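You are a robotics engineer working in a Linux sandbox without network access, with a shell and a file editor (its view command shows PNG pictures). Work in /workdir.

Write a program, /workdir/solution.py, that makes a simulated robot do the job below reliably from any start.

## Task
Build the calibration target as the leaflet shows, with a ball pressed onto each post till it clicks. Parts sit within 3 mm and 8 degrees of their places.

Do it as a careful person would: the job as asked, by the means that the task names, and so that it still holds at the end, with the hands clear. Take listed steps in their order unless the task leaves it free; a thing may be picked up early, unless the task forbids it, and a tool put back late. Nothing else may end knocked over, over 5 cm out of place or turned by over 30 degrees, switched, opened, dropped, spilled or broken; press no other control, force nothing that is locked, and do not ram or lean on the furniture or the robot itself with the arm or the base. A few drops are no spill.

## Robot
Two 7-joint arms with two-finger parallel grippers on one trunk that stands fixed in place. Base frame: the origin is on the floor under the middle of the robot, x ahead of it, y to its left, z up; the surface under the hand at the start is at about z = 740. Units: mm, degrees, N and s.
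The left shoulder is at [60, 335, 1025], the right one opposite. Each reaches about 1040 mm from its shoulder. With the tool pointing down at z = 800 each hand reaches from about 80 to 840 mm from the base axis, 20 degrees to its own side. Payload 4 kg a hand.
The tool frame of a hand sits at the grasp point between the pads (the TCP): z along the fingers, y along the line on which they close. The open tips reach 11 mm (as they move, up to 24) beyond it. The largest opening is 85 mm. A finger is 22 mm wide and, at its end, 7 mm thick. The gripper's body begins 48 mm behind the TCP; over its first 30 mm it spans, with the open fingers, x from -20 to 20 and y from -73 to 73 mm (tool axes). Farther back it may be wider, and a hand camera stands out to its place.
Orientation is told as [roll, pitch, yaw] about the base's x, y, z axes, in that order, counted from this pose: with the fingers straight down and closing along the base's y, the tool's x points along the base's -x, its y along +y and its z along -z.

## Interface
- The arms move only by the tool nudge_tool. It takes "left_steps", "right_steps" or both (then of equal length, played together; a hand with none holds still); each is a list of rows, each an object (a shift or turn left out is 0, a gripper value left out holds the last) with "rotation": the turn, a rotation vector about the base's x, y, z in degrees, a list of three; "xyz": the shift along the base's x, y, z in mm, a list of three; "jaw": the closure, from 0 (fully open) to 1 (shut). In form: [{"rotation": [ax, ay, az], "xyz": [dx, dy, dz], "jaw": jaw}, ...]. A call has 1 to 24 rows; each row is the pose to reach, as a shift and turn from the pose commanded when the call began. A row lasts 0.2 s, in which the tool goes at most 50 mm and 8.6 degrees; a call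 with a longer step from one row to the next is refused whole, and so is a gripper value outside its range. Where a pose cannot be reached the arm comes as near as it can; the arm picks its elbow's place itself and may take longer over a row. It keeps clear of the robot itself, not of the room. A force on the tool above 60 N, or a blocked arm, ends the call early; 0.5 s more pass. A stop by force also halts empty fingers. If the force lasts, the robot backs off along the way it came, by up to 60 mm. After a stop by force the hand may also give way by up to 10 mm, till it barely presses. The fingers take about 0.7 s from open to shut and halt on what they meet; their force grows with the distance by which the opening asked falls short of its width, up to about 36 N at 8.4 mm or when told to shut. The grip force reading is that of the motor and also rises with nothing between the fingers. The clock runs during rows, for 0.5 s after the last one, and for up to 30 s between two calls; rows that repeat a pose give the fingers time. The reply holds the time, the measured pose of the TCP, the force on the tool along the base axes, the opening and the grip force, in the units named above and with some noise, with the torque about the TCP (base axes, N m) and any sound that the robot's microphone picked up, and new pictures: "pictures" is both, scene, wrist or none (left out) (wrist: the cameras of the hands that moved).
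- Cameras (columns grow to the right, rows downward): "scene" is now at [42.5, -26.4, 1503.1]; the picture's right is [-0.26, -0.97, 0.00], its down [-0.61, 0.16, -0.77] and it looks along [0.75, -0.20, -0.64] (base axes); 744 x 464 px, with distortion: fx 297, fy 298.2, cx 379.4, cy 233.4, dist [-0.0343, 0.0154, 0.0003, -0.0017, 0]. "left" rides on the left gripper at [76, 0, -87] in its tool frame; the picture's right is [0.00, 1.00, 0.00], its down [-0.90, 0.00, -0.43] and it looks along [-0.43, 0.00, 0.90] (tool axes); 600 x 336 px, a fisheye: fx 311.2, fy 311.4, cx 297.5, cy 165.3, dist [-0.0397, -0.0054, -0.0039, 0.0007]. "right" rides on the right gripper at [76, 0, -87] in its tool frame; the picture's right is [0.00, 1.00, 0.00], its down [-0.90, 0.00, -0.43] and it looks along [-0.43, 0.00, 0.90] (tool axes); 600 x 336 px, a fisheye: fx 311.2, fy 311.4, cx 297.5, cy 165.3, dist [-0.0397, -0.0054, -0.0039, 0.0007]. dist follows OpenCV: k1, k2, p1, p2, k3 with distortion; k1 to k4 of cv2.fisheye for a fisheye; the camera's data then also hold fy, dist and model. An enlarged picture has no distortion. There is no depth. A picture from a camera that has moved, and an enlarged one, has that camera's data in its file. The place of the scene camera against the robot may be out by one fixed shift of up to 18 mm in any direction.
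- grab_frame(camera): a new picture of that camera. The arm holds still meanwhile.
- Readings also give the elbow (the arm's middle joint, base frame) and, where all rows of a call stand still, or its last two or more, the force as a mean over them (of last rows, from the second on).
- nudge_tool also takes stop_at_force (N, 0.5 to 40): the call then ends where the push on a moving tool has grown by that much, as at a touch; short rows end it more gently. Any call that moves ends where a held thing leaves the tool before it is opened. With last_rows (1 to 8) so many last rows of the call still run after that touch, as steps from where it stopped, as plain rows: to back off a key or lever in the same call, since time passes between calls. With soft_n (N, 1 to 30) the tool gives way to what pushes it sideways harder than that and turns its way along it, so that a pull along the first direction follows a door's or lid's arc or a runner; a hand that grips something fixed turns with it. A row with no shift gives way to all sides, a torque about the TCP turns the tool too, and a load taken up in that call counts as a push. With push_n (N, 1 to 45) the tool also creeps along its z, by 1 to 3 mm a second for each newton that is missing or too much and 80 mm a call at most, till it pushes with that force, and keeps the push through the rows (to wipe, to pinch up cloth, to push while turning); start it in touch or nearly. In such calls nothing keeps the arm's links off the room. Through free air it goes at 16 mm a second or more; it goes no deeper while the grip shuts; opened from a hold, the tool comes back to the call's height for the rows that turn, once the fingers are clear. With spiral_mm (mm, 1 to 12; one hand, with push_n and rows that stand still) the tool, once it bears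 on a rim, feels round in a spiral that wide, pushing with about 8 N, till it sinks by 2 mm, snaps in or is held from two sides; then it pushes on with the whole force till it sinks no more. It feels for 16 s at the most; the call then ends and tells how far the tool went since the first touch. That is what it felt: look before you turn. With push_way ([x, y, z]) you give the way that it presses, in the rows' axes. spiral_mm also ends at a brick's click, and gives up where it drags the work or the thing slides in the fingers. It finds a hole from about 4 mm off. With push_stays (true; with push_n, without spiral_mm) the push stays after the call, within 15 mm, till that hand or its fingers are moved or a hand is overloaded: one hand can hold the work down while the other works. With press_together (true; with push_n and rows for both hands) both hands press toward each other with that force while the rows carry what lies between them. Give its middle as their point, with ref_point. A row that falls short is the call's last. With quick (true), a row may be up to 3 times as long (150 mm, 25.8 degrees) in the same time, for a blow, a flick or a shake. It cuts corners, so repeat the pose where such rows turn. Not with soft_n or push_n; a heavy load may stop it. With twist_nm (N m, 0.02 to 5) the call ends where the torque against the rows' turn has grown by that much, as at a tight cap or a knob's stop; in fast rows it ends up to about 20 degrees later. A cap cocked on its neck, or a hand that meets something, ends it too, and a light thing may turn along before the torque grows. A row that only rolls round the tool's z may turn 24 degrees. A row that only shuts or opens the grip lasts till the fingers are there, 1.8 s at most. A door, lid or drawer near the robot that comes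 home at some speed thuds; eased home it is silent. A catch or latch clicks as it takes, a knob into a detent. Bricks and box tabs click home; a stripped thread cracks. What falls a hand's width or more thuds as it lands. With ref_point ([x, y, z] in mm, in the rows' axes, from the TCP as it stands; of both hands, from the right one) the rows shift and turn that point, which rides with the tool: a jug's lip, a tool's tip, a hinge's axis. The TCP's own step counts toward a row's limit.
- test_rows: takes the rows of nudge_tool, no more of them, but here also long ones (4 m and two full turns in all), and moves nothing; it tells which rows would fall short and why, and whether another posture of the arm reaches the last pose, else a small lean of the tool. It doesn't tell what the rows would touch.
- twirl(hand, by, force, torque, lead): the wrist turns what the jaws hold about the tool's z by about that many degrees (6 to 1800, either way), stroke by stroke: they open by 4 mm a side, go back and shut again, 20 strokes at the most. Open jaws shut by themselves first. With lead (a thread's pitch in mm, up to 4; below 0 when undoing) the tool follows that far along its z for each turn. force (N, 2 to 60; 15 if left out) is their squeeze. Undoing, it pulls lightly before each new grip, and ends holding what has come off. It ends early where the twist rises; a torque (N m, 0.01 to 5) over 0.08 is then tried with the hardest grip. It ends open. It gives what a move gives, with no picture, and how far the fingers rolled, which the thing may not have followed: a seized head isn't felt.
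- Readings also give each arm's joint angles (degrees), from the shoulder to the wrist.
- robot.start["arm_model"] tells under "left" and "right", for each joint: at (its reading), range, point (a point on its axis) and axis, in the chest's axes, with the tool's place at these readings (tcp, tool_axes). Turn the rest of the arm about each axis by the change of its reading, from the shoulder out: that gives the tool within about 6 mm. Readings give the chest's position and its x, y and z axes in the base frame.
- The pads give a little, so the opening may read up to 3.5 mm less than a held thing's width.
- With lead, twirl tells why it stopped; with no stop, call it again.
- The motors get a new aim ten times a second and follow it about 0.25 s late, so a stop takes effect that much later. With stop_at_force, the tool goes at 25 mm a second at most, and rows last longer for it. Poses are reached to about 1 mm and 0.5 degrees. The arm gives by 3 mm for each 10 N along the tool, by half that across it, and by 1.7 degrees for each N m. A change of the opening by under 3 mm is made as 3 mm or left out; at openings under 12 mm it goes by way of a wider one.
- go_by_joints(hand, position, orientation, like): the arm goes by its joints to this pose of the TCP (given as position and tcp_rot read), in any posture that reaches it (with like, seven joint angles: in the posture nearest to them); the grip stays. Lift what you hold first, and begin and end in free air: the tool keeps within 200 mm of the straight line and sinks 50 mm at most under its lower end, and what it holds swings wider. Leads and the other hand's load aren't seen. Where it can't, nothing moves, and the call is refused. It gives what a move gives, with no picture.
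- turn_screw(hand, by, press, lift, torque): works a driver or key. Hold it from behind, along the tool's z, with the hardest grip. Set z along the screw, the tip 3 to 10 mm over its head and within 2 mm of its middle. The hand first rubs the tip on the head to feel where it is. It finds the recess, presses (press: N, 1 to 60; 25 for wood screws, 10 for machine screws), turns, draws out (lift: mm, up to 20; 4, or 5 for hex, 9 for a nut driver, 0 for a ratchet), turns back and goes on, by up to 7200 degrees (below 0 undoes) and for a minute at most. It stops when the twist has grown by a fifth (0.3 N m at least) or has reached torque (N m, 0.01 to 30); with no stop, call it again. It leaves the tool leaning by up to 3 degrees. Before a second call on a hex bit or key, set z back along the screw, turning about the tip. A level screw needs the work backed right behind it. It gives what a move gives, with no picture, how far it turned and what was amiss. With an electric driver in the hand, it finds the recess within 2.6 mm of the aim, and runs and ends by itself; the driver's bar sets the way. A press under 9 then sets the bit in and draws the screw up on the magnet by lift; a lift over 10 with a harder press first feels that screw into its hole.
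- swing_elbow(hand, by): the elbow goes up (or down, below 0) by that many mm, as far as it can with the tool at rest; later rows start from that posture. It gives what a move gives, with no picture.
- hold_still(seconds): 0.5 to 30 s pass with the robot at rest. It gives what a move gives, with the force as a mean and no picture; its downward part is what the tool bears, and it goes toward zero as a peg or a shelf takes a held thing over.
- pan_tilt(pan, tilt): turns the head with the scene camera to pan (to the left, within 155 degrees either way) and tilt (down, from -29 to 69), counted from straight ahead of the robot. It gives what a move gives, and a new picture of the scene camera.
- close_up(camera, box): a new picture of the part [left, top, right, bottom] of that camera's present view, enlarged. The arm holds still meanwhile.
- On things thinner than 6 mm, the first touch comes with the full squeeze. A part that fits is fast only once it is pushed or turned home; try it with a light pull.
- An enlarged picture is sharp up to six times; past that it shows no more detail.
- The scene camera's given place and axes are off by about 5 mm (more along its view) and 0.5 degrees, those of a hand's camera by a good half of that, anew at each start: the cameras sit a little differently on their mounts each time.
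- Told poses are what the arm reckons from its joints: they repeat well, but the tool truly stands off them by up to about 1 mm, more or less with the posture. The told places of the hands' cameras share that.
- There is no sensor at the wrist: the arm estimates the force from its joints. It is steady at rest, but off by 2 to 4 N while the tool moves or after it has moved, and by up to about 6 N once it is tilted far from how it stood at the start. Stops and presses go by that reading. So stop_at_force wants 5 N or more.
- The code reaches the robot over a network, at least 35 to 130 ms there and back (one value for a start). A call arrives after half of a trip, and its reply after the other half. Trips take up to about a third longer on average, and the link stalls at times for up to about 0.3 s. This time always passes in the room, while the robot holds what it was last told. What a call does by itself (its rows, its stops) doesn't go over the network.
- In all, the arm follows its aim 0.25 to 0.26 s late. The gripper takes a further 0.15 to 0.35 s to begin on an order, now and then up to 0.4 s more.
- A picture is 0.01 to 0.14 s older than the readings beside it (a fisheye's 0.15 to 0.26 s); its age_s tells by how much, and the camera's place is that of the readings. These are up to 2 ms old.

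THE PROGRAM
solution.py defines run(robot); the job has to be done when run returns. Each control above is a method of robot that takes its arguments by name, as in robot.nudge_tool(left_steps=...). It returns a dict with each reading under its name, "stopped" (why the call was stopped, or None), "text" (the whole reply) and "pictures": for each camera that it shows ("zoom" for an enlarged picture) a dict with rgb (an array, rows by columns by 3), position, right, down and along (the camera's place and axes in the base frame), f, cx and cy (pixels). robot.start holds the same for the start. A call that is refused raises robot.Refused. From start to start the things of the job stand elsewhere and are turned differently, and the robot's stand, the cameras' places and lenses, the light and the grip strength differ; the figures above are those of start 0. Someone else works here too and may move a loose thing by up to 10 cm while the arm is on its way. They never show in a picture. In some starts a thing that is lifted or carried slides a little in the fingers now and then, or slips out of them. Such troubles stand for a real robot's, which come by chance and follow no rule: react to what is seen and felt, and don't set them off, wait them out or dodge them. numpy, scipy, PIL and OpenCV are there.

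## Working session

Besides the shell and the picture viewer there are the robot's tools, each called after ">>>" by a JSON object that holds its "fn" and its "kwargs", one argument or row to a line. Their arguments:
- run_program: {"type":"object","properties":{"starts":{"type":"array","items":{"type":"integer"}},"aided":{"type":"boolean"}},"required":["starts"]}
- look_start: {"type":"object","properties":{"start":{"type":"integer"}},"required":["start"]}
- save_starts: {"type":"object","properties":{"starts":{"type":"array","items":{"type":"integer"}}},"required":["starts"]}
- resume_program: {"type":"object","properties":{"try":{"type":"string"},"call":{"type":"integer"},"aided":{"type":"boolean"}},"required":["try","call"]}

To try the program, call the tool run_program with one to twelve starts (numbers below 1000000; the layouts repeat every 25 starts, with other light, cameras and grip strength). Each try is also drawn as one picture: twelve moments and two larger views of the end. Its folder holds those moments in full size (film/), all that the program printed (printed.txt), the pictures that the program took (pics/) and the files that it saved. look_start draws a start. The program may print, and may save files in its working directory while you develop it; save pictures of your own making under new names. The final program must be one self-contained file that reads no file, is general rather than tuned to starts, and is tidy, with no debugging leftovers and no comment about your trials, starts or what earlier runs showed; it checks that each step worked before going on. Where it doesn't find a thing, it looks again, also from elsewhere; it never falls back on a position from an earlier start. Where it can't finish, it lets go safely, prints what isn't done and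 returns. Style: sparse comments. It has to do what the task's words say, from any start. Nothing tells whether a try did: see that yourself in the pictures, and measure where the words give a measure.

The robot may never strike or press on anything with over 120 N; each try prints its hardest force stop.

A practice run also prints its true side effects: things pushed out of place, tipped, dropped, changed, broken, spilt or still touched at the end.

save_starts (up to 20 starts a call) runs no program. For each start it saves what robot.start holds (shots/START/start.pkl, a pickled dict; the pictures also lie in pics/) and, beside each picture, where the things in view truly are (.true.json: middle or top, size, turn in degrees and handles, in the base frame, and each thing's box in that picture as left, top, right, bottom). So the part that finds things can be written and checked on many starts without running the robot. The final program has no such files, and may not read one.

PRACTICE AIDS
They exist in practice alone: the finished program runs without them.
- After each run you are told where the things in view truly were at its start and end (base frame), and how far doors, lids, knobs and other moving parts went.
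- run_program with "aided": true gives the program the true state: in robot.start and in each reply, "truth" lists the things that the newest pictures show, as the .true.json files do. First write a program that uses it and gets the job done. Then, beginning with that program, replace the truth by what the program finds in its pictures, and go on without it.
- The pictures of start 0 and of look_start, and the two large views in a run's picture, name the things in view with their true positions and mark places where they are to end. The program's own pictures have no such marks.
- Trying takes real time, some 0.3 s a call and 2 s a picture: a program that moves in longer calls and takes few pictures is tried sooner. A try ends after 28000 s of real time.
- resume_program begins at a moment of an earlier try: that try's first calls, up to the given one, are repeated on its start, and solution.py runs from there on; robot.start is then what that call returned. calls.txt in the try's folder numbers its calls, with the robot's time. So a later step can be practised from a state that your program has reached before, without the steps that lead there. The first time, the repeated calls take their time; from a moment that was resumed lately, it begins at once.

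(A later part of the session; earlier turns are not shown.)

```bash
cd /workdir && cat src/40_arm.py src/50_plan.py
```

```text
# ---------------------------------------------------------------- the robot

CAMERA_MOUNT = pose([76.0, 0, -87], turn(Y * -25.5) @ turn(Z * 90))
FULL_OPENING = 85.0


def tip_depth(opening):
    """How far the fingertips reach beyond the TCP."""
    return 11 + np.sqrt(57.15 ** 2 - (opening / 2 - 5.5) ** 2) - 43.5


def finger_solids(opening):
    half, tip = opening / 2, tip_depth(opening)
    pad = corners([-11, half, tip - 38], [11, half + 7.5, tip])
    back = np.vstack([corners([-8, half + 7, tip - 16], [8, half + 8, tip - 15]), corners([-14, half + 2, tip - 46], [14, half + 15, tip - 36])])
    links = np.vstack([corners([-14, half + 8, tip - 52], [14, half + 30, tip - 36]), corners([-20, half + 4, tip - 52], [20, half + 14, tip - 38]),
                       corners([-20, 8, -100], [20, 68, -78])])
    return [Solid(points * [1, side, 1]) for side in (1, -1) for points in (pad, back, links)]


BODY_SOLIDS = [Solid(corners([-20, -20, -80], [20, 20, -48])), prism(disc(39, 12), -142, -78), prism(disc(47, 12), -355, -142),
               Solid(corners([-56, -19, -132], [-30, 19, -86])), Solid(corners([30, -47, -186], [84, 47, -137])),
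               Solid(place(CAMERA_MOUNT, corners([-14, -14, -27], [14, 14, 1])))]


def skin(solids, spacing):
    """Points on the surfaces of solids."""
    points = []
    for solid in solids:
        for a, b, c in solid.points[ConvexHull(solid.points).simplices]:
            n = int(max(np.linalg.norm([b - a, c - a, c - b], axis=1)) / spacing) + 1
            points += [a + (i * (b - a) + j * (c - a)) / n for i in range(n + 1) for j in range(n + 1 - i)]
    points = np.vstack([s.points for s in solids] + [np.array(points)])
    count = sum(len(s.points) for s in solids)
    first = np.unique(np.round(points[count:] / spacing), axis=0, return_index=True)[1]
    return np.vstack([points[:count], points[count:][first]])


BODY_SKIN = skin(BODY_SOLIDS, 14.0)


@functools.cache
def hand_skin(opening):
    """Points on the pads, which reach farther as they close, and on the rest of the hand."""
    fingers = finger_solids(opening)
    pads = skin(fingers[0::3], 5.0) + Z * (tip_depth(max(opening - 15, 0)) - tip_depth(opening))
    return pads, np.vstack([skin(fingers[1::3] + fingers[2::3], 11.0), BODY_SKIN])


def lean_and_yaw(R):
    lean = swing(-Z, R[:, 2])
    return turn_of(lean), heading(lean.T @ R @ DOWN)


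def between(A, B, extra_yaw=0.0, step=40.0, step_turn=7.0):
    """Tool poses from A (left out) to B."""
    (lean_a, yaw_a), (lean_b, yaw_b) = lean_and_yaw(A[:3, :3]), lean_and_yaw(B[:3, :3])
    way, lean, yaw = B[:3, 3] - A[:3, 3], lean_b - lean_a, wrap(yaw_b - yaw_a) + extra_yaw
    n = int(max(np.linalg.norm(way) / step, (np.linalg.norm(lean) + abs(yaw)) / step_turn)) + 1
    s = np.arange(1, n + 1)[:, None] / n
    return pose(A[:3, 3] + s * way, turn(lean_a + s * lean) @ turn((yaw_a + s * yaw) * Z) @ DOWN)


def pixel_box(lens, points, T, shape):
    """The box round these points in a picture of that lens at pose T, kept inside the picture."""
    q = place(inv(T), points)
    radius = np.hypot(q[:, 0], q[:, 1])
    ray = np.arctan2(radius, q[:, 2])
    k = lens["dist"]
    if lens["model"] == "fisheye":
        bent = ray * (1 + k[0] * ray ** 2 + k[1] * ray ** 4)
    else:
        flat = np.tan(np.minimum(ray, 1.1))
        bent = flat * (1 + k[0] * flat ** 2 + k[1] * flat ** 4)
    pixels = q[:, :2] * (bent / (radius + 1e-9))[:, None] * lens["f"] + [lens["cx"], lens["cy"]]
    size = np.array(lens["rgb"].shape[1::-1])
    middle = np.clip((pixels.min(0) + pixels.max(0)) / 2, 10, size - 10)
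    half = np.maximum(np.ptp(pixels, axis=0) / 2, 20)
    half = np.maximum(half, half[::-1] * [shape, 1 / shape]) if shape else half
    half = np.minimum(half, np.minimum(middle, size - middle))
    return np.r_[middle - half, middle + half].tolist()


def told_pose(picture):
    axes = np.array([picture["right"], picture["down"], picture["along"]]).T
    return pose(picture["position"], Rotation.from_matrix(axes).as_matrix())


class Link:
    """The robot's controls, and its latest readings."""

    def __init__(self, robot):
        self.robot, self.readings = robot, dict(robot.start)

    def __call__(self, control, **arguments):
        try:
            reply = getattr(self.robot, control)(**arguments)
        except self.robot.Refused as refusal:
            raise Trouble(f"{control} was refused: {refusal}")
        self.readings.update(reply)
        return reply


class Arm:
    UPPER, FORE, WRIST = 420.8, 314.3, 309.5
    SWIVELS = (20.0, 0.0, 45.0)

    def __init__(self, link, name):
        self.link, self.name, self.side = link, name, 1 if name == "left" else -1
        self.lens = link.robot.start["pictures"][name]
        self.shoulder = np.add(link.readings["chest position"], link.robot.start["arm_model"][name]["point"][1])
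        self.mount, self.calibrated = CAMERA_MOUNT, False
        self.part = self.grip = None

    def reading(self, what):
        return np.array(self.link.readings[f"{self.name}_{what}"], float)

    @property
    def pose(self):
        return pose(self.reading("position"), Rotation.from_euler("xyz", self.reading("tcp_rot"), degrees=True).as_matrix() @ DOWN)

    @property
    def opening(self):
        return float(self.reading("gripper_width"))

    def joints(self, T, swivel):
        """Joint angles for tool poses with the elbow swung outward from the top, and the elbow's height."""
        R = T[..., :3, :3] @ np.diag([-1.0, -1, 1])
        wrist = T[..., :3, 3] - self.WRIST * R[..., 2] - self.shoulder
        span = np.linalg.norm(wrist, axis=-1, keepdims=True)
        line = wrist / span
        up = unit(Z - line * line[..., 2:])
        aside = np.cos(np.radians(swivel)) * up + np.sin(np.radians(swivel)) * self.side * np.cross(up, line)
        spread = np.clip((self.UPPER ** 2 + span ** 2 - self.FORE ** 2) / (2 * self.UPPER * span), -1, 0.99999)
        upper = spread * line + np.sqrt(1 - spread ** 2) * aside
        fore = unit(wrist - self.UPPER * upper)
        hinge = unit(np.cross(upper, fore))
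        level = unit(np.cross(Z, upper))
        M = np.stack([np.cross(hinge, fore), hinge, fore], -2) @ R
        q = np.degrees(np.stack([
            -np.arctan2(upper[..., 1], upper[..., 0]), np.arccos(upper[..., 2]),
            np.arctan2(np.sum(np.cross(level, hinge) * upper, -1), np.sum(level * hinge, -1)),
            np.arccos(np.clip((span[..., 0] ** 2 - self.UPPER ** 2 - self.FORE ** 2) / (2 * self.UPPER * self.FORE), -1, 1)),
            np.arctan2(M[..., 1, 2], M[..., 0, 2]), np.arccos(np.clip(M[..., 2, 2], -1, 1)),
            np.arctan2(M[..., 2, 1], -M[..., 2, 0])], -1))
        q[..., 0::2] *= self.side
        return q, self.shoulder[2] + self.UPPER * upper[..., 2]

    def margins(self, T, swivel, roll=True):
        q = self.joints(T, swivel)[0]
        room = [q[..., 3] - 15, 143 - q[..., 3], 116 - q[..., 5], q[..., 5] - 10, 170 - np.abs(q[..., 4])]
        return np.min(room + ([165 - np.abs(q[..., 6])] if roll else []), 0)

    def ease(self, T, roll=True):
        """Degrees left to the nearest joint limit at these tool poses."""
        return np.max([self.margins(T, s, roll) - abs(s - self.SWIVELS[0]) / 5 for s in self.SWIVELS], 0)

    def posture(self, T):
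        return self.joints(T, max(self.SWIVELS, key=lambda s: min(self.margins(T, s), 25) - abs(s - self.SWIVELS[0]) / 5))

    def drawn_in(self, T, by):
        """The pose moved toward the shoulder by that much, or by more if it is out of reach."""
        wrist = T[:3, 3] - self.WRIST * T[:3, 2] - self.shoulder
        out = np.hypot(wrist[0], wrist[1])
        most = np.sqrt(max((self.UPPER + self.FORE - 8) ** 2 - wrist[2] ** 2, 0))
        return shifted(T, -wrist * [1, 1, 0] / out * max(min(by, out - 380), out - most, 0))

    def path(self, start, stations):
        """Tool poses from start through the stations, turning the way round that the last joint allows."""
        roll, poses = self.reading("joint angles")[6], []
        for goal in stations:
            if poses and np.allclose(start, goal, atol=0.01):
                continue
            options = []
            for extra in (0, 360, -360):
                way = between(start, goal, extra)
                rolls = np.unwrap(self.joints(np.r_[[start], way], self.SWIVELS[0])[0][:, 6], period=360)
                end = rolls[-1] - rolls[0] + roll + wrap(rolls[0] - roll)
                options.append((abs(end - self.posture(goal)[0][6]), way, end))
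            _, way, roll = min(options, key=lambda option: option[0])
            poses.append(way)
            start = goal
        return np.concatenate(poses)

    def follow(self, poses, jaw=None, **options):
        """Runs through the poses, a row each. Gives the last reply."""
        base = self.pose
        for first in range(0, len(poses), 24):
            chunk = poses[first:first + 24]
            rows = [{"xyz": (T[:3, 3] - base[:3, 3]).tolist(), "rotation": turn_of(T[:3, :3] @ base[:3, :3].T).tolist()} for T in chunk]
            if jaw is not None:
                rows[0]["jaw"] = jaw
            reply = self.link("nudge_tool", **{self.name + "_steps": rows}, **options)
            base = chunk[-1]
            if reply["stopped"] or not self.is_at(base, 4.0, 2.0):
                break
        return reply

    def move(self, goal, step=40.0, **options):
        return self.follow(between(self.pose, goal, step=step), **options)

    def is_at(self, T, distance=3.0, degrees=1.5):
        now = self.pose
        return np.linalg.norm(now[:3, 3] - T[:3, 3]) < distance and np.linalg.norm(turn_of(now[:3, :3] @ T[:3, :3].T)) < degrees

    def jump(self, goal):
        """Goes to a pose in free air by the joints, into the preferred posture."""
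        angles = Rotation.from_matrix(goal[:3, :3] @ DOWN).as_euler("xyz", degrees=True)
        return self.link("go_by_joints", hand=self.name, position=goal[:3, 3].tolist(), orientation=angles.tolist(),
                         like=self.posture(goal)[0].tolist())

    def set_opening(self, opening):
        return self.link("nudge_tool", **{self.name + "_steps": [{"jaw": self.jaw(opening)}]})

    @staticmethod
    def jaw(opening):
        return float(np.clip(1 - opening / FULL_OPENING, 0, 1))

    def settle(self):
        return self.link("hold_still", seconds=0.5)

    def look(self, points):
        """An enlarged picture of these points by the hand's camera."""
        T = self.pose @ self.mount
        picture = self.link("close_up", camera=self.name, box=pixel_box(self.lens, points, T, 1))["pictures"]["zoom"]
        view = View(picture, T)
        view.screens = [(solid, self.pose) for solid in finger_solids(max(self.opening - 1, 0)) + BODY_SOLIDS[:2]]
        return view


# ---------------------------------------------------------------- planning

GAP = 7.5


class Thing:
    """A shape at a pose that may be off sideways by doubt (mm)."""

    def __init__(self, name, T, doubt=0.0):
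        self.name, self.shape, self.T, self.doubt = name, SHAPES[name], T, doubt

    @property
    def middle(self):
        return place(self.T, self.shape.middle)

    @property
    def top(self):
        return place(self.T, self.shape.points)[:, 2].max()

    def box(self, margin):
        return place(self.T, corners(self.shape.points.min(0) - margin, self.shape.points.max(0) + margin))


class Relief:
    """A map of heights over the table."""
    CELL, CORNER, SIZE = 2.0, np.array([100.0, -850.0]), (550, 850)

    def __init__(self, things, ground=None):
        self.maps = {0: np.full(self.SIZE, TABLE, np.float32) if ground is None else ground.copy()}
        for thing in things:
            for solid in thing.shape.cover:
                self.add(solid, thing.T, thing.doubt)

    @classmethod
    def cells(cls, points):
        index = np.clip(np.round((points[..., :2] - cls.CORNER) / cls.CELL).astype(int), 0, np.array(cls.SIZE) - 1)
        return index[..., 0], index[..., 1]

    def add(self, solid, T, doubt):
        points = place(T, solid.points)
        rows, columns = self.cells(np.array([points.min(0) - doubt - 2, points.max(0) + doubt + 2]))
        window = np.s_[rows[0]:rows[1] + 1, columns[0]:columns[1] + 1]
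        xy = np.stack(np.mgrid[window], -1) * self.CELL + self.CORNER
        planes = solid.planes @ inv(T)
        under = planes[:, 2] < -1e-4
        z = -(xy @ planes[:, :2].T + planes[:, 3]) / np.where(under, planes[:, 2], np.maximum(planes[:, 2], 1e-6))
        top = z[..., ~under].min(-1)
        top = np.where(top >= z[..., under].max(-1), top, 0).astype(np.float32)
        self.maps[0][window] = np.maximum(self.maps[0][window], spread(top, doubt / self.CELL))

    def height(self, points, margin=0):
        if margin not in self.maps:
            self.maps[margin] = spread(self.maps[0], margin / self.CELL)
        return self.maps[margin][self.cells(points)]

    def rise(self, points, margin):
        """How far the points have to go up to clear all that lies within the margin beside them."""
        return (self.height(points, margin) - points[..., 2]).max(-1)

    def hand_rise(self, T, opening, margin):
        pads, rest = hand_skin(opening)
        return np.maximum(self.rise(place(T, pads), margin) + 2.5, self.rise(place(T, rest), margin + 5) + 6)


def width_of(name):
    return {"ball": 2 * BALL_RADIUS, "tile": 44.0}.get(name, 2 * SHAFT_RADIUS)


@functools.cache
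def grasps(name):
    """Tool poses in a part's frame that close on it squarely, and the points of it that the pads may bear on."""
    if name == "ball":
        touch, level, yaws = np.zeros((1, 3)), None, np.arange(0, 360, 15)
    elif name == "tile":
        touch, level, yaws = at_height(np.vstack([disc(7, 8), [0, 0]]), TILE_HEIGHT - 3), POCKET_DEPTH + 2.5, np.arange(0, 360, 90)
    else:
        length = POSTS[name][0]
        touch = np.arange(FOOT_HEIGHT + 3, length - PIN_LENGTH - 3)[:, None] * Z
        level, yaws = max(FOOT_HEIGHT + 3, length - 40), np.arange(0, 360, 15)
    tip, poses = tip_depth(width_of(name)), []
    for lean in np.arange(-180, 180, 7.5):
        c, s = np.cos(np.radians(lean)), abs(np.sin(np.radians(lean)))
        R = turn(Y * lean) @ DOWN
        if level is None or abs(lean) > 60:
            bite, height = 7.0, 0.0 if level is None else max(level, touch[:, 2].mean())
        else:
            bite = 7.0 if name != "tile" else 4.0
            height = level + bite * c + 11 * s
        if level is None or name == "tile" or abs(lean) <= 60:
            T = pose(Z * height - R[:, 2] * (tip - bite), R)
            poses += [pose(R=turn(Z * yaw)) @ T for yaw in yaws]
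    return np.array(poses), touch


def hold(name, grasp):
    """How deep inside the pads' outline the part is touched, in mm."""
    q = place(inv(grasp), grasps(name)[1])
    tip = tip_depth(width_of(name))
    return np.minimum(11 - np.abs(q[..., 0]), tip - q[..., 2]).max(-1)


def lean_of(T):
    return angle(T[..., :3, 2], -Z)


def aloft(T, points, level):
    """Tool poses raised till these points of the tool's frame are all above the level."""
    return shifted(T, np.maximum(level - place(T, points)[..., 2].min(-1), 20)[..., None] * Z)


class Plan:
    """A part's way to a goal in one grip."""

    def __init__(self, cost, arm, grasp, goal):
        self.cost, self.arm, self.grasp, self.goal = cost, arm, grasp, goal


def crowding(relief, T, opening):
    """A cost for the hand at these poses that grows as things come near it."""
    return sum(np.where(relief.hand_rise(T, opening, margin) > 0.5, cost, 0) for margin, cost in ((2, np.inf), (4, 2.0), (8, 0.7), (14, 0.3)))


def plans(part, goals, goal_costs, others, ground, arms, ceiling, most_lean):
    """The best plans that take a part to one of the goal poses, the best first."""
    family, opening = grasps(part.name)[0], width_of(part.name) + 2 * GAP
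    with_part, without = Relief(others + [part], ground), Relief(others, ground)
    picks = part.T @ family
    sideways = np.abs(picks[:, 2, 1])
    picks = picks[(sideways < (0.5 if part.name == "tile" else 0.14)) & (lean_of(picks) < 66)]
    picks = picks[np.max([arm.ease(picks) for arm in arms], 0) > 3]
    picks = shifted(picks, np.maximum(with_part.hand_rise(picks, opening, 2), 0)[:, None] * Z)
    held = hold(part.name, inv(part.T) @ picks)
    picks, held = picks[held > 3.2], held[held > 3.2]
    if not len(picks):
        return []
    grips = inv(part.T) @ picks
    pick_cost = crowding(with_part, picks, opening) + np.maximum(6.5 - held, 0) * 0.6 + (lean_of(picks) / 35) ** 2
    puts = goals[None] @ grips[:, None]
    bottom = part.shape.points[:, 2].min()
    found = []
    for arm in arms:
        def strain(T, load):
            up = shifted(T, (ceiling + load - T[..., 2:3, 3]) * Z)
            ease = np.minimum(arm.ease(T), arm.ease(up) + 5)
            return np.where(ease > 6, (np.maximum(28 - ease, 0) / 12) ** 2, np.inf)

        load = np.maximum(grips[:, 2, 3] - bottom, 30)[:, None]
        cost = (pick_cost + strain(picks, load))[:, None] + goal_costs + (lean_of(puts) / 25) ** 2
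        cost[(lean_of(puts) > most_lean) | (np.abs(puts[..., 2, 1]) > 0.14)] = np.inf
        i, j = np.nonzero(np.isfinite(cost))
        cost = cost[i, j] + strain(puts[i, j], load[i])
        order = np.argsort(cost)[:min(np.isfinite(cost).sum(), 1500)]
        for batch in np.array_split(order, len(order) // 100 + 1):
            if not len(batch) or (len(found) > 5 and cost[batch[0]] > found[5].cost):
                break
            total = cost[batch] + crowding(without, puts[i[batch], j[batch]], opening)
            found += [Plan(c, arm, grips[i[k]], goals[j[k]]) for c, k in zip(total, batch) if np.isfinite(c)]
            found.sort(key=lambda plan: plan.cost)
    return found[:6]


def route(arm, goal, relief, level):
    """Tool poses to the goal: up till hand and load are above the level, across, and down."""
    start = arm.pose
    points = np.vstack(hand_skin(round(arm.opening)) + ((place(arm.grip, arm.part.shape.points),) if arm.part else ()))
    options = []
    for back in (0, 70, 140, 220):
        for lift in (0, 30, 60, 100, 150):
            ends = [shifted(T, Z * max(level + lift - place(T, points)[:, 2].min(), 0)) for T in (start, goal)]
            inner = [arm.drawn_in(T, back) for T in ends]
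            ends = [arm.drawn_in(T, 0) for T in ends]
            poses = arm.path(start, [ends[0], inner[0], inner[1], ends[1], goal])
            swept = place(np.concatenate([between(a, b, step=15, step_turn=4) for a, b in zip([start, *poses], poses)]), points)
            fresh = np.minimum(*(np.linalg.norm(swept - place(T, points), axis=-1).mean(-1) for T in (start, goal)))
            sideways = np.minimum(*(np.linalg.norm((swept - place(T, points))[..., :2], axis=-1).max(-1) for T in (start, goal)))
            low = np.where(sideways > 12, level - 12 - swept[..., 2].min(-1), 0).max()
            blocked = max(np.where(sideways > 12, relief.rise(swept, 6) + 5, 0).max(), np.where(sideways > 60, relief.rise(swept, 26) + 10, 0).max())
            if max(low, blocked) <= 0 and arm.ease(poses, roll=False).min() > -2:
                return poses
    raise Trouble(f"no free way for the {arm.name} hand")
```

```bash
cd /workdir && cat src/60_survey.py
```

```text
# ---------------------------------------------------------------- finding things

def mosaic(pictures, T):
    """One view from enlarged pictures of one camera."""
    f = pictures[0]["f"]
    centres = np.array([[p["cx"], p["cy"]] for p in pictures]) * [[f / p["f"]] for p in pictures]
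    sizes = np.array([p["rgb"].shape[1::-1] for p in pictures]) * [[f / p["f"]] for p in pictures]
    centre = centres.max(0)
    size = (centre - centres + sizes).max(0).astype(int)
    rgb = np.zeros((size[1], size[0], 3), np.uint8)
    for p, own in zip(pictures, centres):
        warp = np.c_[np.eye(2) * f / p["f"], centre - own + (f / p["f"] - 1) / 2]
        cv2.warpAffine(p["rgb"], warp, size, rgb, cv2.INTER_LINEAR, cv2.BORDER_TRANSPARENT)
    return View({"rgb": rgb, "f": f, "cx": centre[0], "cy": centre[1]}, T)


def overhead(view, level, cell=3.0, size=(460, 300)):
    """The picture as it would look from far above, if all lay at that level."""
    far = 1e5
    T = pose([650, 0, level + far], np.array([-Y, -X, -Z]).T)
    top = View({"rgb": np.zeros((size[1], size[0], 3)), "f": far / cell, "cx": size[0] / 2, "cy": size[1] / 2}, T)
    grid = np.stack(np.meshgrid(*map(np.arange, size)), -1)
    top.rgb = view.sample(view.project(top.on_level(grid, level)), cv2.GaussianBlur(view.rgb, (0, 0), 1.0))
    return top


def sweep(view, outline, level, yaws, count):
    """The likeliest places of a level outline anywhere on the table."""
    top = overhead(view, level)
    shape = Shape("outline", [], [Solid(corners([-1, -1, -1], [1, 1, 1]))], outline)
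    found = [vote for yaw in yaws for vote in votes(top, shape, pose([650, 0, level], turn(Z * yaw)), 560, 4)]
    best = []
    for _, T in sorted(found, key=lambda vote: -vote[0]):
        if len(best) < count and all(np.linalg.norm(T[:3, 3] - other[:3, 3]) > 60 for other in best):
            best.append(T)
    return best


def fixture(view, name, starts, height_slack, radius=12, reaches=(7, 4, 2, 1)):
    """The best fit of a thing that stands level, and its share of edge found."""
    shape = SHAPES[name]
    starts = [moved for T in starts for moved in level_slides(view, shape, T, radius, 2)]
    T, share, _ = best_fit([view], shape, starts, [20, 20, height_slack, 0.01, 0.01, 5], reaches=reaches)
    return Thing(name, T), share


def turned(T, angles):
    return [T @ pose(R=turn(Z * a)) for a in angles]


def find_plate(view, height_slack):
    outline = [drawn(rectangle(*PLATE_SIZE), 0, 8, PLAIN), drawn(rectangle(46, 46), 0, 6, PLAIN)]
    outline += [drawn(disc(10, 8) + post[3], 0, 9, PLAIN) for post in POSTS.values()]
    places = sweep(view, joined(outline), TABLE + PLATE_HEIGHT, np.arange(0, 180, 4), 2)
    return fixture(view, "plate", [R for T in places for R in turned(T, (-2, 2, 178, 182))], height_slack)


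def find_boards(view, height_slack):
    places = sweep(view, drawn(rectangle(BOARD_SIZE, BOARD_SIZE), 0, 10, PLAIN), TABLE + BOARD_HEIGHT, np.arange(0, 90, 3), 2)
    fits = [[fixture(view, name, turned(shifted(T, -Z * BOARD_HEIGHT), range(0, 360, 90)), height_slack) for T in places]
            for name in BOARDS]
    return max(zip(fits[0], fits[1][::-1]), key=lambda pair: pair[0][1] + pair[1][1])


def find_leaflet(view, height_slack):
    outline = drawn(np.array([[220.0, 60], [-220, 60], [-210, 0], [210, 0]]), 0, 8, PLAIN)
    outline = tuple(column[outline[0][:, 1] < 59] for column in outline)
    rough, _ = fixture(view, "leaflet", sweep(view, outline, TABLE, np.arange(-135, -44, 2), 6), height_slack, 30)
    return fixture(view, "leaflet", [rough.T @ pose(Y * y) for y in (-20, -15, -10, -5, 0, 5)], height_slack, 1, (2, 1, 1))


def register(view, things):
    """The pose of the camera that best puts these things where the picture shows them."""
    edges = [(thing.T, *thing.shape.edges(place(inv(thing.T), view.eye))) for thing in things]
    lines = joined([(place(T, points), along @ T[:3, :3].T, out @ T[:3, :3].T, kind) for T, points, along, out, kind in edges])
    group = Shape("group", [], [Solid(lines[0])], lines)
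    starts = [slides(view, group, pose(view.T[:3, 2] * depth), 45, 1)[0] for depth in range(-24, 25, 12)]
    T, share, _ = best_fit([view], group, starts, [20, 20, 20, 1, 1, 1], reaches=(6, 4, 2, 1))
    return inv(T) @ view.T, share


def balance(view, relief):
    """Gains that give the bare table in this view its usual colour."""
    points = at_height(np.mgrid[330:800:12, -550:550:12].reshape(2, -1).T, TABLE)
    pixels = view.project(points)
    pixels = pixels[view.inside(pixels) & (relief.height(points, 26) <= TABLE) & ~view.hidden(points)]
    return WOOD / np.median(view.sample(pixels[None])[0], 0) if len(pixels) > 20 else np.ones(3)


def rest(name, T, relief):
    """How far a part at this pose has to rise to stand on the relief."""
    points = place(T, SHAPES[name].body)
    return (relief.height(points) - points[:, 2]).max()


def set_down(view, name, T, supports):
    """The pose moved along the line of sight till the part rests on the table or on a support."""
    shape, options = SHAPES[name], []
    drop = T[2, 3] - place(T, shape.body)[:, 2].min()
    for level in (TABLE + PLATE_HEIGHT, TABLE + BOARD_HEIGHT, TABLE):
        options.append(lowered(view, shape, T, level + drop))
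        body = place(options[-1], shape.body)
        if supports.height(body[body[:, 2] < level + 1.5].mean(0)) >= level - 1:
            break
    return options[-1]


def outline_match(view, share, shape, T, radius):
    """Slides a shape's silhouette over an image of how well the colour suits. Gives the score and the shifted pose."""
    middle = place(T, shape.middle)
    shrink = min(1.0, 1.2 / view.scale(middle))
    key = shape.name, round(shrink, 1)
    if key not in view.memory:
        view.memory[key] = np.pad(cv2.resize(share, None, fx=key[1], fy=key[1], interpolation=cv2.INTER_AREA) - 0.3, 200)
    scale = view.scale(middle) * key[1]
    pixels = [(view.project(place(T, solid.points)) + 0.5) * key[1] + 199.5 for solid in shape.solids[:2]]
    low, high = np.floor(np.vstack(pixels).min(0)).astype(int), np.ceil(np.vstack(pixels).max(0)).astype(int) + 1
    span = int(radius * scale) + 1
    if low.min() < span or np.any(high + span > view.memory[key].shape[::-1]):
        return 0.0, T
    mask = np.zeros((high - low)[::-1], np.uint8)
    for p in pixels:
        cv2.fillConvexPoly(mask, cv2.convexHull(np.round((p - low) * 8).astype(np.int32)), 1, shift=3)
    window = view.memory[key][low[1] - span:high[1] + span, low[0] - span:high[0] + span]
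    _, score, _, best = cv2.minMaxLoc(cv2.matchTemplate(window, mask.astype(np.float32), cv2.TM_CCORR))
    return score / scale ** 2, shifted(T, view.T[:3, :2] @ (np.array(best) - span) / scale)


def meeting(views, points):
    """The point nearest to the lines of sight through these points."""
    across = [np.eye(3) - np.outer(ray, ray) for ray in (unit(p - view.eye) for view, p in zip(views, points))]
    return np.linalg.solve(sum(across) + 1e-3 * np.eye(3), sum(A @ p for A, p in zip(across, points)) + 1e-3 * np.mean(points, 0))


def leaning(tilts, step):
    """Upright, and tipped by these angles in all directions about a level y axis."""
    return [np.eye(3)] + [turn(Z * way) @ turn(Y * t) for t in tilts for way in range(0, 360, step)]


def fit_post(views, shares, name, middle, supports, radius):
    """The pose of the post that lies near middle, and its share of edge found."""
    shape, symmetry = SHAPES[name], POSTS[name][2]
    rough = []
    for R in leaning((90, 72, 108) + ((50, 25) if len(views) > 1 else ()), 12):
        T = pose(middle - R @ shape.middle, R)
        scores, poses = zip(*(outline_match(view, share, shape, T, radius) for view, share in zip(views, shares)))
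        T = pose(meeting(views, [place(moved, shape.middle) for moved in poses]) - R @ shape.middle, R)
        rough.append((sum(scores), set_down(views[0], name, T, supports) if len(views) == 1 else T))
    best = rough[:1]
    for score, T in sorted(rough, key=lambda found: -found[0]):
        if len(best) < 4 and all(angle(T[:3, 2], other[:3, 2]) > 40 for _, other in best):
            best.append((score, T))
    top = max(score for score, _ in best)
    found = []
    for score, T in best:
        if score >= top - 0.25 * abs(top):
            upright = tilt(T) < 1
            slack = [4, 4, 4 if len(views) > 1 else 0.2] + ([0.3, 0.3, 15] if upright else [8, 8, 8])
            T, share, _ = best_fit(views, shape, turned(T, np.arange(0, symmetry, 20 if upright else 30)), slack, reaches=(4, 2, 1, 0.5))
            found.append((share + 0.5 * score / max(top, 1) + 0.03 * upright, T, share))
    return max(found, key=lambda item: item[0])[1:]


def find_post(view, name, free, supports):
    """Things that may be this post, the likeliest first."""
    share = colour_share(name, view.rgb) * free
    count, labels, stats, centres = cv2.connectedComponentsWithStats(spread((share > 0.5).astype(np.uint8), 2))
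    found = []
    for k in sorted(range(1, count), key=lambda k: -stats[k, 4])[:4]:
        middle = view.on_level(centres[k], TABLE + 25)
        if 120 < stats[k, 4] / view.scale(middle) ** 2 < 3500:
            view.memory = {}
            own = np.where(free, share * (labels == k), 0.3).astype(np.float32)
            T, edge = fit_post([view], [own], name, middle, supports, 25)
            found.append((edge, Thing(name, T, 3.0 if tilt(T) < 5 else 6.0)))
    return sorted(found, key=lambda item: -item[0])


def bright_spots(view, free, radius, count):
    """Pixels in the middle of whitish patches of about that radius (mm)."""
    white = np.log(view.rgb.min(-1) + 8)
    size = radius * view.scale(np.array([650, 0, TABLE]))
    return peaks((cv2.GaussianBlur(white, (0, 0), 0.45 * size) - cv2.GaussianBlur(white, (0, 0), 1.3 * size)) * free, 0.8 * size, count)


def pallor(view, centre):
    """How white a ball at this place looks, from 0 to 1."""
    across = swing(Z, view.eye - centre)[:, :2]
    rgb = view.sample(view.project(centre + np.vstack([disc(r, 12) for r in (3, 7, 10.5)]) @ across.T)[None])[0] + 8
    return np.mean((rgb.min(1) > 0.72 * rgb.max(1)) & (rgb.min(1) > 0.55 * rgb.max()) & (rgb.max() > 1.05 * WOOD[0]))


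def find_balls(view, free, supports):
    shape, found = SHAPES["ball"], []
    for pixel in bright_spots(view, free, BALL_RADIUS, 24):
        T = set_down(view, "ball", pose(view.on_level(pixel, TABLE + BALL_FLAT)), supports)
        T, share, _ = best_fit([view], shape, level_slides(view, shape, T, 8, 2), [5, 5, 0.1, 0.01, 0.01, 0.01], reaches=(3, 1.5))
        found.append((share * pallor(view, T[:3, 3]), Thing("ball", set_down(view, "ball", T, supports), 3.0)))
    return distinct(found, 20)


def distinct(found, distance):
    best = []
    for score, thing in sorted(found, key=lambda item: -item[0]):
        if all(np.linalg.norm(thing.middle - other.middle) > distance for _, other in best):
            best.append((score, thing))
    return best


def chequers(views, poses):
    """How clearly the tile's pattern shows at these poses."""
    cells = SQUARE * (np.mgrid[0:4, 0:4].reshape(2, -1).T[1:] - 1.5)
    black = (np.abs(cells[:, None] - BLACK_SQUARES).sum(-1) < 1).any(1)
    total = 0
    for view in views:
        grey = view.sample(view.project(place(poses, at_height(cells, TILE_HEIGHT))), np.log(view.rgb.mean(-1) + 8))
        total += grey[:, ~black].mean(1) - grey[:, black].mean(1) - grey[:, ~black].std(1) - grey[:, black].std(1)
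    return total / len(views)


def tile_poses(views, tops):
    """The poses that best explain the pattern with the middle of its face near one of these points."""
    turns = np.array([swing(Z, R[:, 2]) @ turn(Z * yaw) for R in leaning((20,), 45) for yaw in range(0, 360, 10)])
    found = []
    for top in tops:
        poses = pose(top - TILE_HEIGHT * turns[:, :, 2], turns)
        score = chequers(views, poses)
        found += [(score[k], poses[k]) for k in np.argsort(-score)[:2]]
    return [T for _, T in sorted(found, key=lambda item: -item[0])]


def pattern_spots(view, free, count):
    """Pixels amid small black squares on white."""
    grey = np.log(view.rgb.max(-1) + 8)
    size = SQUARE * view.scale(np.array([650, 0, TABLE]))
    dark = np.clip(-spread(-spread(grey, 0.9 * size), 0.9 * size) - grey - 0.5, 0, 0.6) * free
    return peaks(cv2.GaussianBlur(dark, (0, 0), 1.2 * size), 2 * size, count)


def find_tile(view, free, supports):
    shape, found = SHAPES["tile"], []
    offsets = at_height(np.mgrid[-9:10:3, -9:10:3].reshape(2, -1).T, 0)
    for pixel in pattern_spots(view, free, 3):
        poses = [set_down(view, "tile", T, supports) for T in tile_poses([view], view.on_level(pixel, TABLE + 24) + offsets)[:3]]
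        T, share, _ = best_fit([view], shape, poses, [4, 4, 1, 10, 10, 8], reaches=(3, 2, 1))
        found.append((share, Thing("tile", T, 3.0)))
    return distinct(found, 30)
```

```bash
cd /workdir && cat src/xlib.py src/e3.py src/e2.py src/devlog.py dbg.py c.py
```

```text
def show(T): return f"{T[:3,3]} yaw {heading(T):.1f} tilt {tilt(T):.1f}"
NAMES={'socket plate':'plate','chequered tile':'tile','white gauge ball':'ball','blue post':'blue','green post':'green','yellow post':'yellow','red post':'red','post board':'post board','ball board':'ball board'}
def truths(ts):
    out=[]
    for t in ts:
        n=NAMES.get(t['name'])
        if not n: continue
        T=pose(t['centre'],turn(Z*t['yaw']))
        T[2,3]={'plate':t['foot_top_z'][1],'ball':t['centre'][2]-1}.get(n,t['foot_top_z'][0])
        out.append(Thing(n,T))
    P=[t for t in out if t.name=='plate'][0].T
    out.append(Thing('leaflet',pose([815,P[1,3],740],turn(Z*-90))))
    return out
def calibrate(a):
    vs=[a.look(place(a.pose,corners([-14,s*46-10,-28],[14,s*46+10,14]))) for s in (1,-1)]
    for v in vs: v.T=CAMERA_MOUNT; v.screens=[]
    sh=SHAPES['pads']
    T,s,c=best_fit(vs,sh,[shifted(T,v.T[:3,2]*d) for v in vs for T in slides(v,sh,pose(R=DOWN),14,1) for d in (-4,0,4)],[9,9,9,.3,.3,.3],reaches=(6,3,1.5,.7,.4),pivot=DOWN@CAMERA_MOUNT[:3,3])
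    a.mount=inv(T@pose(R=DOWN))@CAMERA_MOUNT; print('calib',a.name,round(s,2),a.mount[:3,3]); a.calibrated=True
def st(a,r,tag):
    print(f"  {tag}: {a.pose[:3,3]} F{a.reading('wrist_force')} w{a.opening} g{a.reading('gripper_force')} stop={(r['stopped'] or '')[:60]} {r.get('sound','')}")
def seats(name,P):
    if name=='tile': return np.array([P@pose([0,0,-POCKET_DEPTH])])
    L,foot,sym,s=POSTS[name]
    return np.array([P@pose([*s,-SOCKET_DEPTH],turn(Z*k)) for k in np.arange(0,360,sym)])
def run(robot):
    link=Link(robot); arms=[Arm(link,h) for h in HANDS]
    things=[]; ground=None; CEIL=870
    def go(a,T):
        r=a.follow(route(a,T,Relief(things),CEIL)); a.settle()
        if not a.is_at(T): print('NOT AT',show(T),show(a.pose),r['text'][-400:]); raise Trouble()
    def park(a):
        T=pose([300,560*a.side,1060],turn(Z*75*a.side)@DOWN)
        if not a.is_at(T): go(a,T)
    for a in arms: park(a)
    things+=truths(link('pan_tilt',pan=0,tilt=51)['truth']); plate=[t for t in things if t.name=='plate'][0]
    def job(part,goals,press):
        name,sh=part.name,part.shape; others=[t for t in things if t is not part]
        ps=plans(part,goals,np.zeros(len(goals)),others,ground,arms,CEIL,35)
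        if not ps: print(name,'no plan'); return
        p=ps[0]; a=p.arm; goal=inv(plate.T)@p.goal; width=width_of(name)
        print(name,a.name,'cost',round(p.cost,2),lean_and_yaw((part.T@p.grasp)[:3,:3]),lean_and_yaw((p.goal@p.grasp)[:3,:3]))
        park(arms[a is arms[0]])
        go(a,aloft(part.T@p.grasp,np.vstack(hand_skin(85)),CEIL))
        if not a.calibrated: calibrate(a)
        v=a.look(part.box(10))
        slack=[4,4,.3,.1,.1,5] if name!='ball' else [4,4,.3,.01,.01,.01]
        T2,s,c=best_fit([v],sh,slides(v,sh,part.T,6,2),slack,reaches=(2,1,.5)); print('  seen',show(T2),round(s,2),'truth',show(part.T)); part.T=T2
        G=part.T@p.grasp
        a.move(shifted(G,Z*30),jaw=a.jaw(width+2*GAP)); a.settle(); a.look(part.box(10)); r=a.move(G,stop_at_force=10); st(a,r,'down')
        r=a.set_opening(0); st(a,r,'shut')
        grip=inv(a.pose)@part.T; grip[1,3]=0; things.remove(part); a.part,a.grip=part,grip
        r=a.move(shifted(a.pose,Z*40),step=20); st(a,r,'lift')
        go(a,aloft(plate.T@goal@inv(grip),place(grip,sh.points),CEIL))
        part.T=a.pose@grip
        v=a.look(part.box(8))
        T2,s,c=fit([v],sh,part.T,[2,.3,1,.5,1,3] if name!='ball' else [2,.3,.3,.01,.01,.01],reaches=(2,1,.5),axes=a.pose[:3,:3]); print('  in hand',show(inv(part.T)@T2),round(s,2))
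        a.grip=grip=inv(a.pose)@T2
        v=a.look(plate.box(3)); v.screens+=[(so,a.pose@grip) for so in sh.cover]+[(so,t.T) for t in things if t.name in POSTS for so in t.shape.cover]
        P2,s,c=fit([v],plate.shape,plate.T,[5,5,.3,.1,.1,3],reaches=(4,2,1,.5)); print('  plate',show(P2),round(s,2)); plate.T=P2
        G=plate.T@goal@inv(grip); print('  aim',G[:3,3])
        r=a.move(shifted(G,Z*(20 if name!='ball' else 14))); a.settle(); st(a,r,'over')
        part.T=plate.T@goal; a.look(place(part.T,corners([-35,-35,-20],[35,35,50])))
        r=a.move(shifted(G,-Z*12),step=4,stop_at_force=8); st(a,r,'in'); r=a.settle(); st(a,r,'rest')
        r=a.follow([a.pose]*8,push_n=press,push_way=[0,0,-1]); st(a,r,'push'); print('   ',[l[:300] for l in r['text'].split('\n') if not l.startswith(('time','left_','right_','chest','head','picture','left joints','right joints'))])
        r=a.settle(); st(a,r,'rest')
        r=a.set_opening(width+2*GAP); st(a,r,'open'); a.part=None; things.append(part)
        a.move(shifted(a.pose,Z*60),step=20); a.set_opening(85); a.settle()
        a.look(part.box(15))
    for n in ['tile',*POSTS]:
        job([t for t in things if t.name==n][0],seats(n,plate.T),15)
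    for n,b in zip(['red','yellow','green','blue'],[t for t in things if t.name=='ball']):
        job(b,seats('blue',plate.T)@pose([0,0,0])*0+np.array([plate.T@pose([*POSTS[n][3],POSTS[n][0]-SOCKET_DEPTH-PIN_LENGTH+BALL_FLAT],turn(Z*k)) for k in range(0,360,15)]),30)
    for a in arms: park(a)
    link('grab_frame',camera='scene')
def run(robot):
    link=Link(robot); arms={h:Arm(link,h) for h in HANDS}
    for a in arms.values():
        park=pose([300,560*a.side,1060],turn(Z*75*a.side)@DOWN)
        a.follow(a.path(a.pose,[park])); print(a.name,a.is_at(park),a.reading('joint angles'),a.posture(park)[0])
    r=link('pan_tilt',pan=0,tilt=51); lens=r['pictures']['scene']; f=lens['f']
    for i in (-1,1):
        for j in (-1,1):
            c=np.array([lens['cx']+i*f*.375,lens['cy']+j*f*.22]); h=np.array([.385,.24])*f
            link('close_up',camera='scene',box=np.r_[c-h,c+h].tolist())
    th={}
    for t in r['truth']+robot.start['truth']: th[(t['name'],tuple(t['centre']))]=t
    pl=[t for t in th.values() if t['name']=='socket plate'][0]
    for a in arms.values():
        c=np.array(pl['centre'])+[0,0,11]
        for k,(yaw,d) in enumerate(((20*a.side,[-30,0,150]),(110*a.side,[-40,0,150]))):
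            T=pose(c+d,turn(Z*yaw)@DOWN)
            a.follow(a.path(a.pose,[T])); a.settle(); print(a.name,a.is_at(T),a.reading('joint angles'),a.posture(T)[0])
            a.look(place(pose(c,turn(Z*pl['yaw'])),corners([-95,-65,0],[95,65,0])))
            if k==0:
                for s in (1,-1): a.look(place(a.pose,corners([-14,s*46-10,-28],[14,s*46+10,14])))
        park=pose([300,560*a.side,1060],turn(Z*75*a.side)@DOWN)
        a.follow(a.path(a.pose,[park]))
import pickle as _pk, copy as _cp, time as _tm
class _Rec:
    def __init__(s,robot):
        s._r=robot; s.start=robot.start; s.Refused=robot.Refused; s._f=open('log.pkl','wb'); _pk.dump(robot.start,s._f); s._f.flush(); s.n=0
    def __getattr__(s,name):
        def call(**k):
            s.n+=1
            try: r=getattr(s._r,name)(**k)
            except s.Refused as e:
                _pk.dump((name,k,str(e)),s._f); s._f.flush(); raise
            _pk.dump((name,k,r),s._f); s._f.flush(); return r
        return call
_run=run
def run(robot):
    np.set_printoptions(precision=2,suppress=True,linewidth=200)
    _run(_Rec(robot))
import pickle,numpy as np,cv2,glob,sys
np.set_printoptions(precision=2,suppress=True,linewidth=200)
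for f in sorted(glob.glob('/workdir/src/[1-8]*.py')): exec(compile(open(f).read(),f,'exec'))
def told(d): return pose(d['position'],Rotation.from_matrix(np.array([d['right'],d['down'],d['along']]).T).as_matrix())
def overlay(view,shape,T,img=None,k=1):
    if img is None: img=cv2.resize(np.clip(view.rgb*1.2,0,255).astype(np.uint8),None,fx=k,fy=k,interpolation=cv2.INTER_CUBIC)
    m=Marks(view,shape,T,0.8)
    if m.count:
        miss,v=m.match(T,max(.45,1.3/m.scale))
        for p,w in zip(m.pixels,v):
            cv2.circle(img,tuple(np.round(((p+.5)*k-.5)*8).astype(int)),6,(0,255,0) if w>.5 else (255,0,255),-1,cv2.LINE_AA,3)
    return img
def sheet(ims,cols,out='/workdir/pics/m.png',size=None,labels=None):
    if size: ims=[cv2.resize(i,(size,int(size*i.shape[0]/i.shape[1])),interpolation=cv2.INTER_AREA) for i in ims]
    h=max(i.shape[0] for i in ims); w=max(i.shape[1] for i in ims); rows=-(-len(ims)//cols)
    W=np.zeros((h*rows,w*cols,3),np.uint8)
    for k,i in enumerate(ims):
        i=np.ascontiguousarray(i)
        if labels: cv2.putText(i,str(labels[k]),(3,14),0,.45,(255,255,0),1)
        W[k//cols*h:k//cols*h+i.shape[0],k%cols*w:k%cols*w+i.shape[1]]=i
    cv2.imwrite(out,W[...,::-1])
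def show(T): return f"{T[:3,3]} yaw {heading(T):.1f} tilt {tilt(T):.1f}"
def load(d):
    f=open(f'/workdir/runs/{d}/log.pkl','rb'); out=[]
    try:
        while True: out.append(pickle.load(f))
    except EOFError: pass
    return out[0],out[1:]
def tcp(r,h): return pose(r[h+'_position'],Rotation.from_euler('xyz',r[h+'_tcp_rot'],degrees=True).as_matrix()@DOWN)
def zooms(d):
    st,calls=load(d); rd=dict(st); out=[]
    for n,(name,k,r) in enumerate(calls):
        if isinstance(r,str): continue
        rd.update(r)
        if name=='close_up':
            p=dict(r['pictures']['zoom']); p['cam']=k['camera']; p['n']=n+1; p['truth']=r.get('truth')
            if k['camera']!='scene': p['tcp']=tcp(rd,k['camera']); p['w']=rd[k['camera']+'_gripper_width']
            out.append(p)
    return out
import json
def true_things(s):
    th={}
    for c in ['scene','left','right']:
        for t in json.load(open(f'/workdir/shots/{s%25}/pics/000_{c}.true.json'))['things']: th[(t['name'],tuple(t['centre']))]=t
    return list(th.values())
def mount_from(z,i,j):
    vs=[View(z[k],CAMERA_MOUNT) for k in (i,j)]; sh=SHAPES['pads']
    T,s,c=best_fit(vs,sh,[shifted(T,v.T[:3,2]*d) for v in vs for T in slides(v,sh,pose(R=DOWN),14,1) for d in (-4,0,4)],[9,9,9,.3,.3,.3],reaches=(6,3,1.5,.7,.4),pivot=DOWN@CAMERA_MOUNT[:3,3])
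    return inv(T@pose(R=DOWN))@CAMERA_MOUNT
def wview(p,mount):
    v=View(p,p['tcp']@mount); v.screens=[(so,p['tcp']) for so in finger_solids(max(p['w']-1,0))+BODY_SOLIDS[:2]]; return v
exec(open('dbg.py').read())
st,calls=load(sys.argv[1]); a,b=int(sys.argv[2]),int(sys.argv[3])
for n,(name,k,r) in enumerate(calls,1):
    if not a<=n<=b: continue
    if isinstance(r,str): print(n,name,'REFUSED',r); continue
    h='left' if 'left_steps' in k or k.get('hand')=='left' else 'right'
    rows=k.get(h+'_steps')
    extra=[l for l in r['text'].split('\n') if not l.startswith(('time','left_','right_','chest','head','picture'))]
    if name in('close_up','grab_frame'): print(n,name,k['camera']); continue
    print(n,name,h[0] if rows else '',(len(rows),np.round(rows[-1].get('xyz',[0]),1),np.round(rows[-1].get('rotation',[0]),1)) if rows else '',{a:b for a,b in k.items() if 'steps' not in a},r.get('time'),r.get(h+'_position'),r.get(h+'_tcp_rot'),r.get(h+'_wrist_force'),r.get(h+'_gripper_width'),[e[:200] for e in extra])
```

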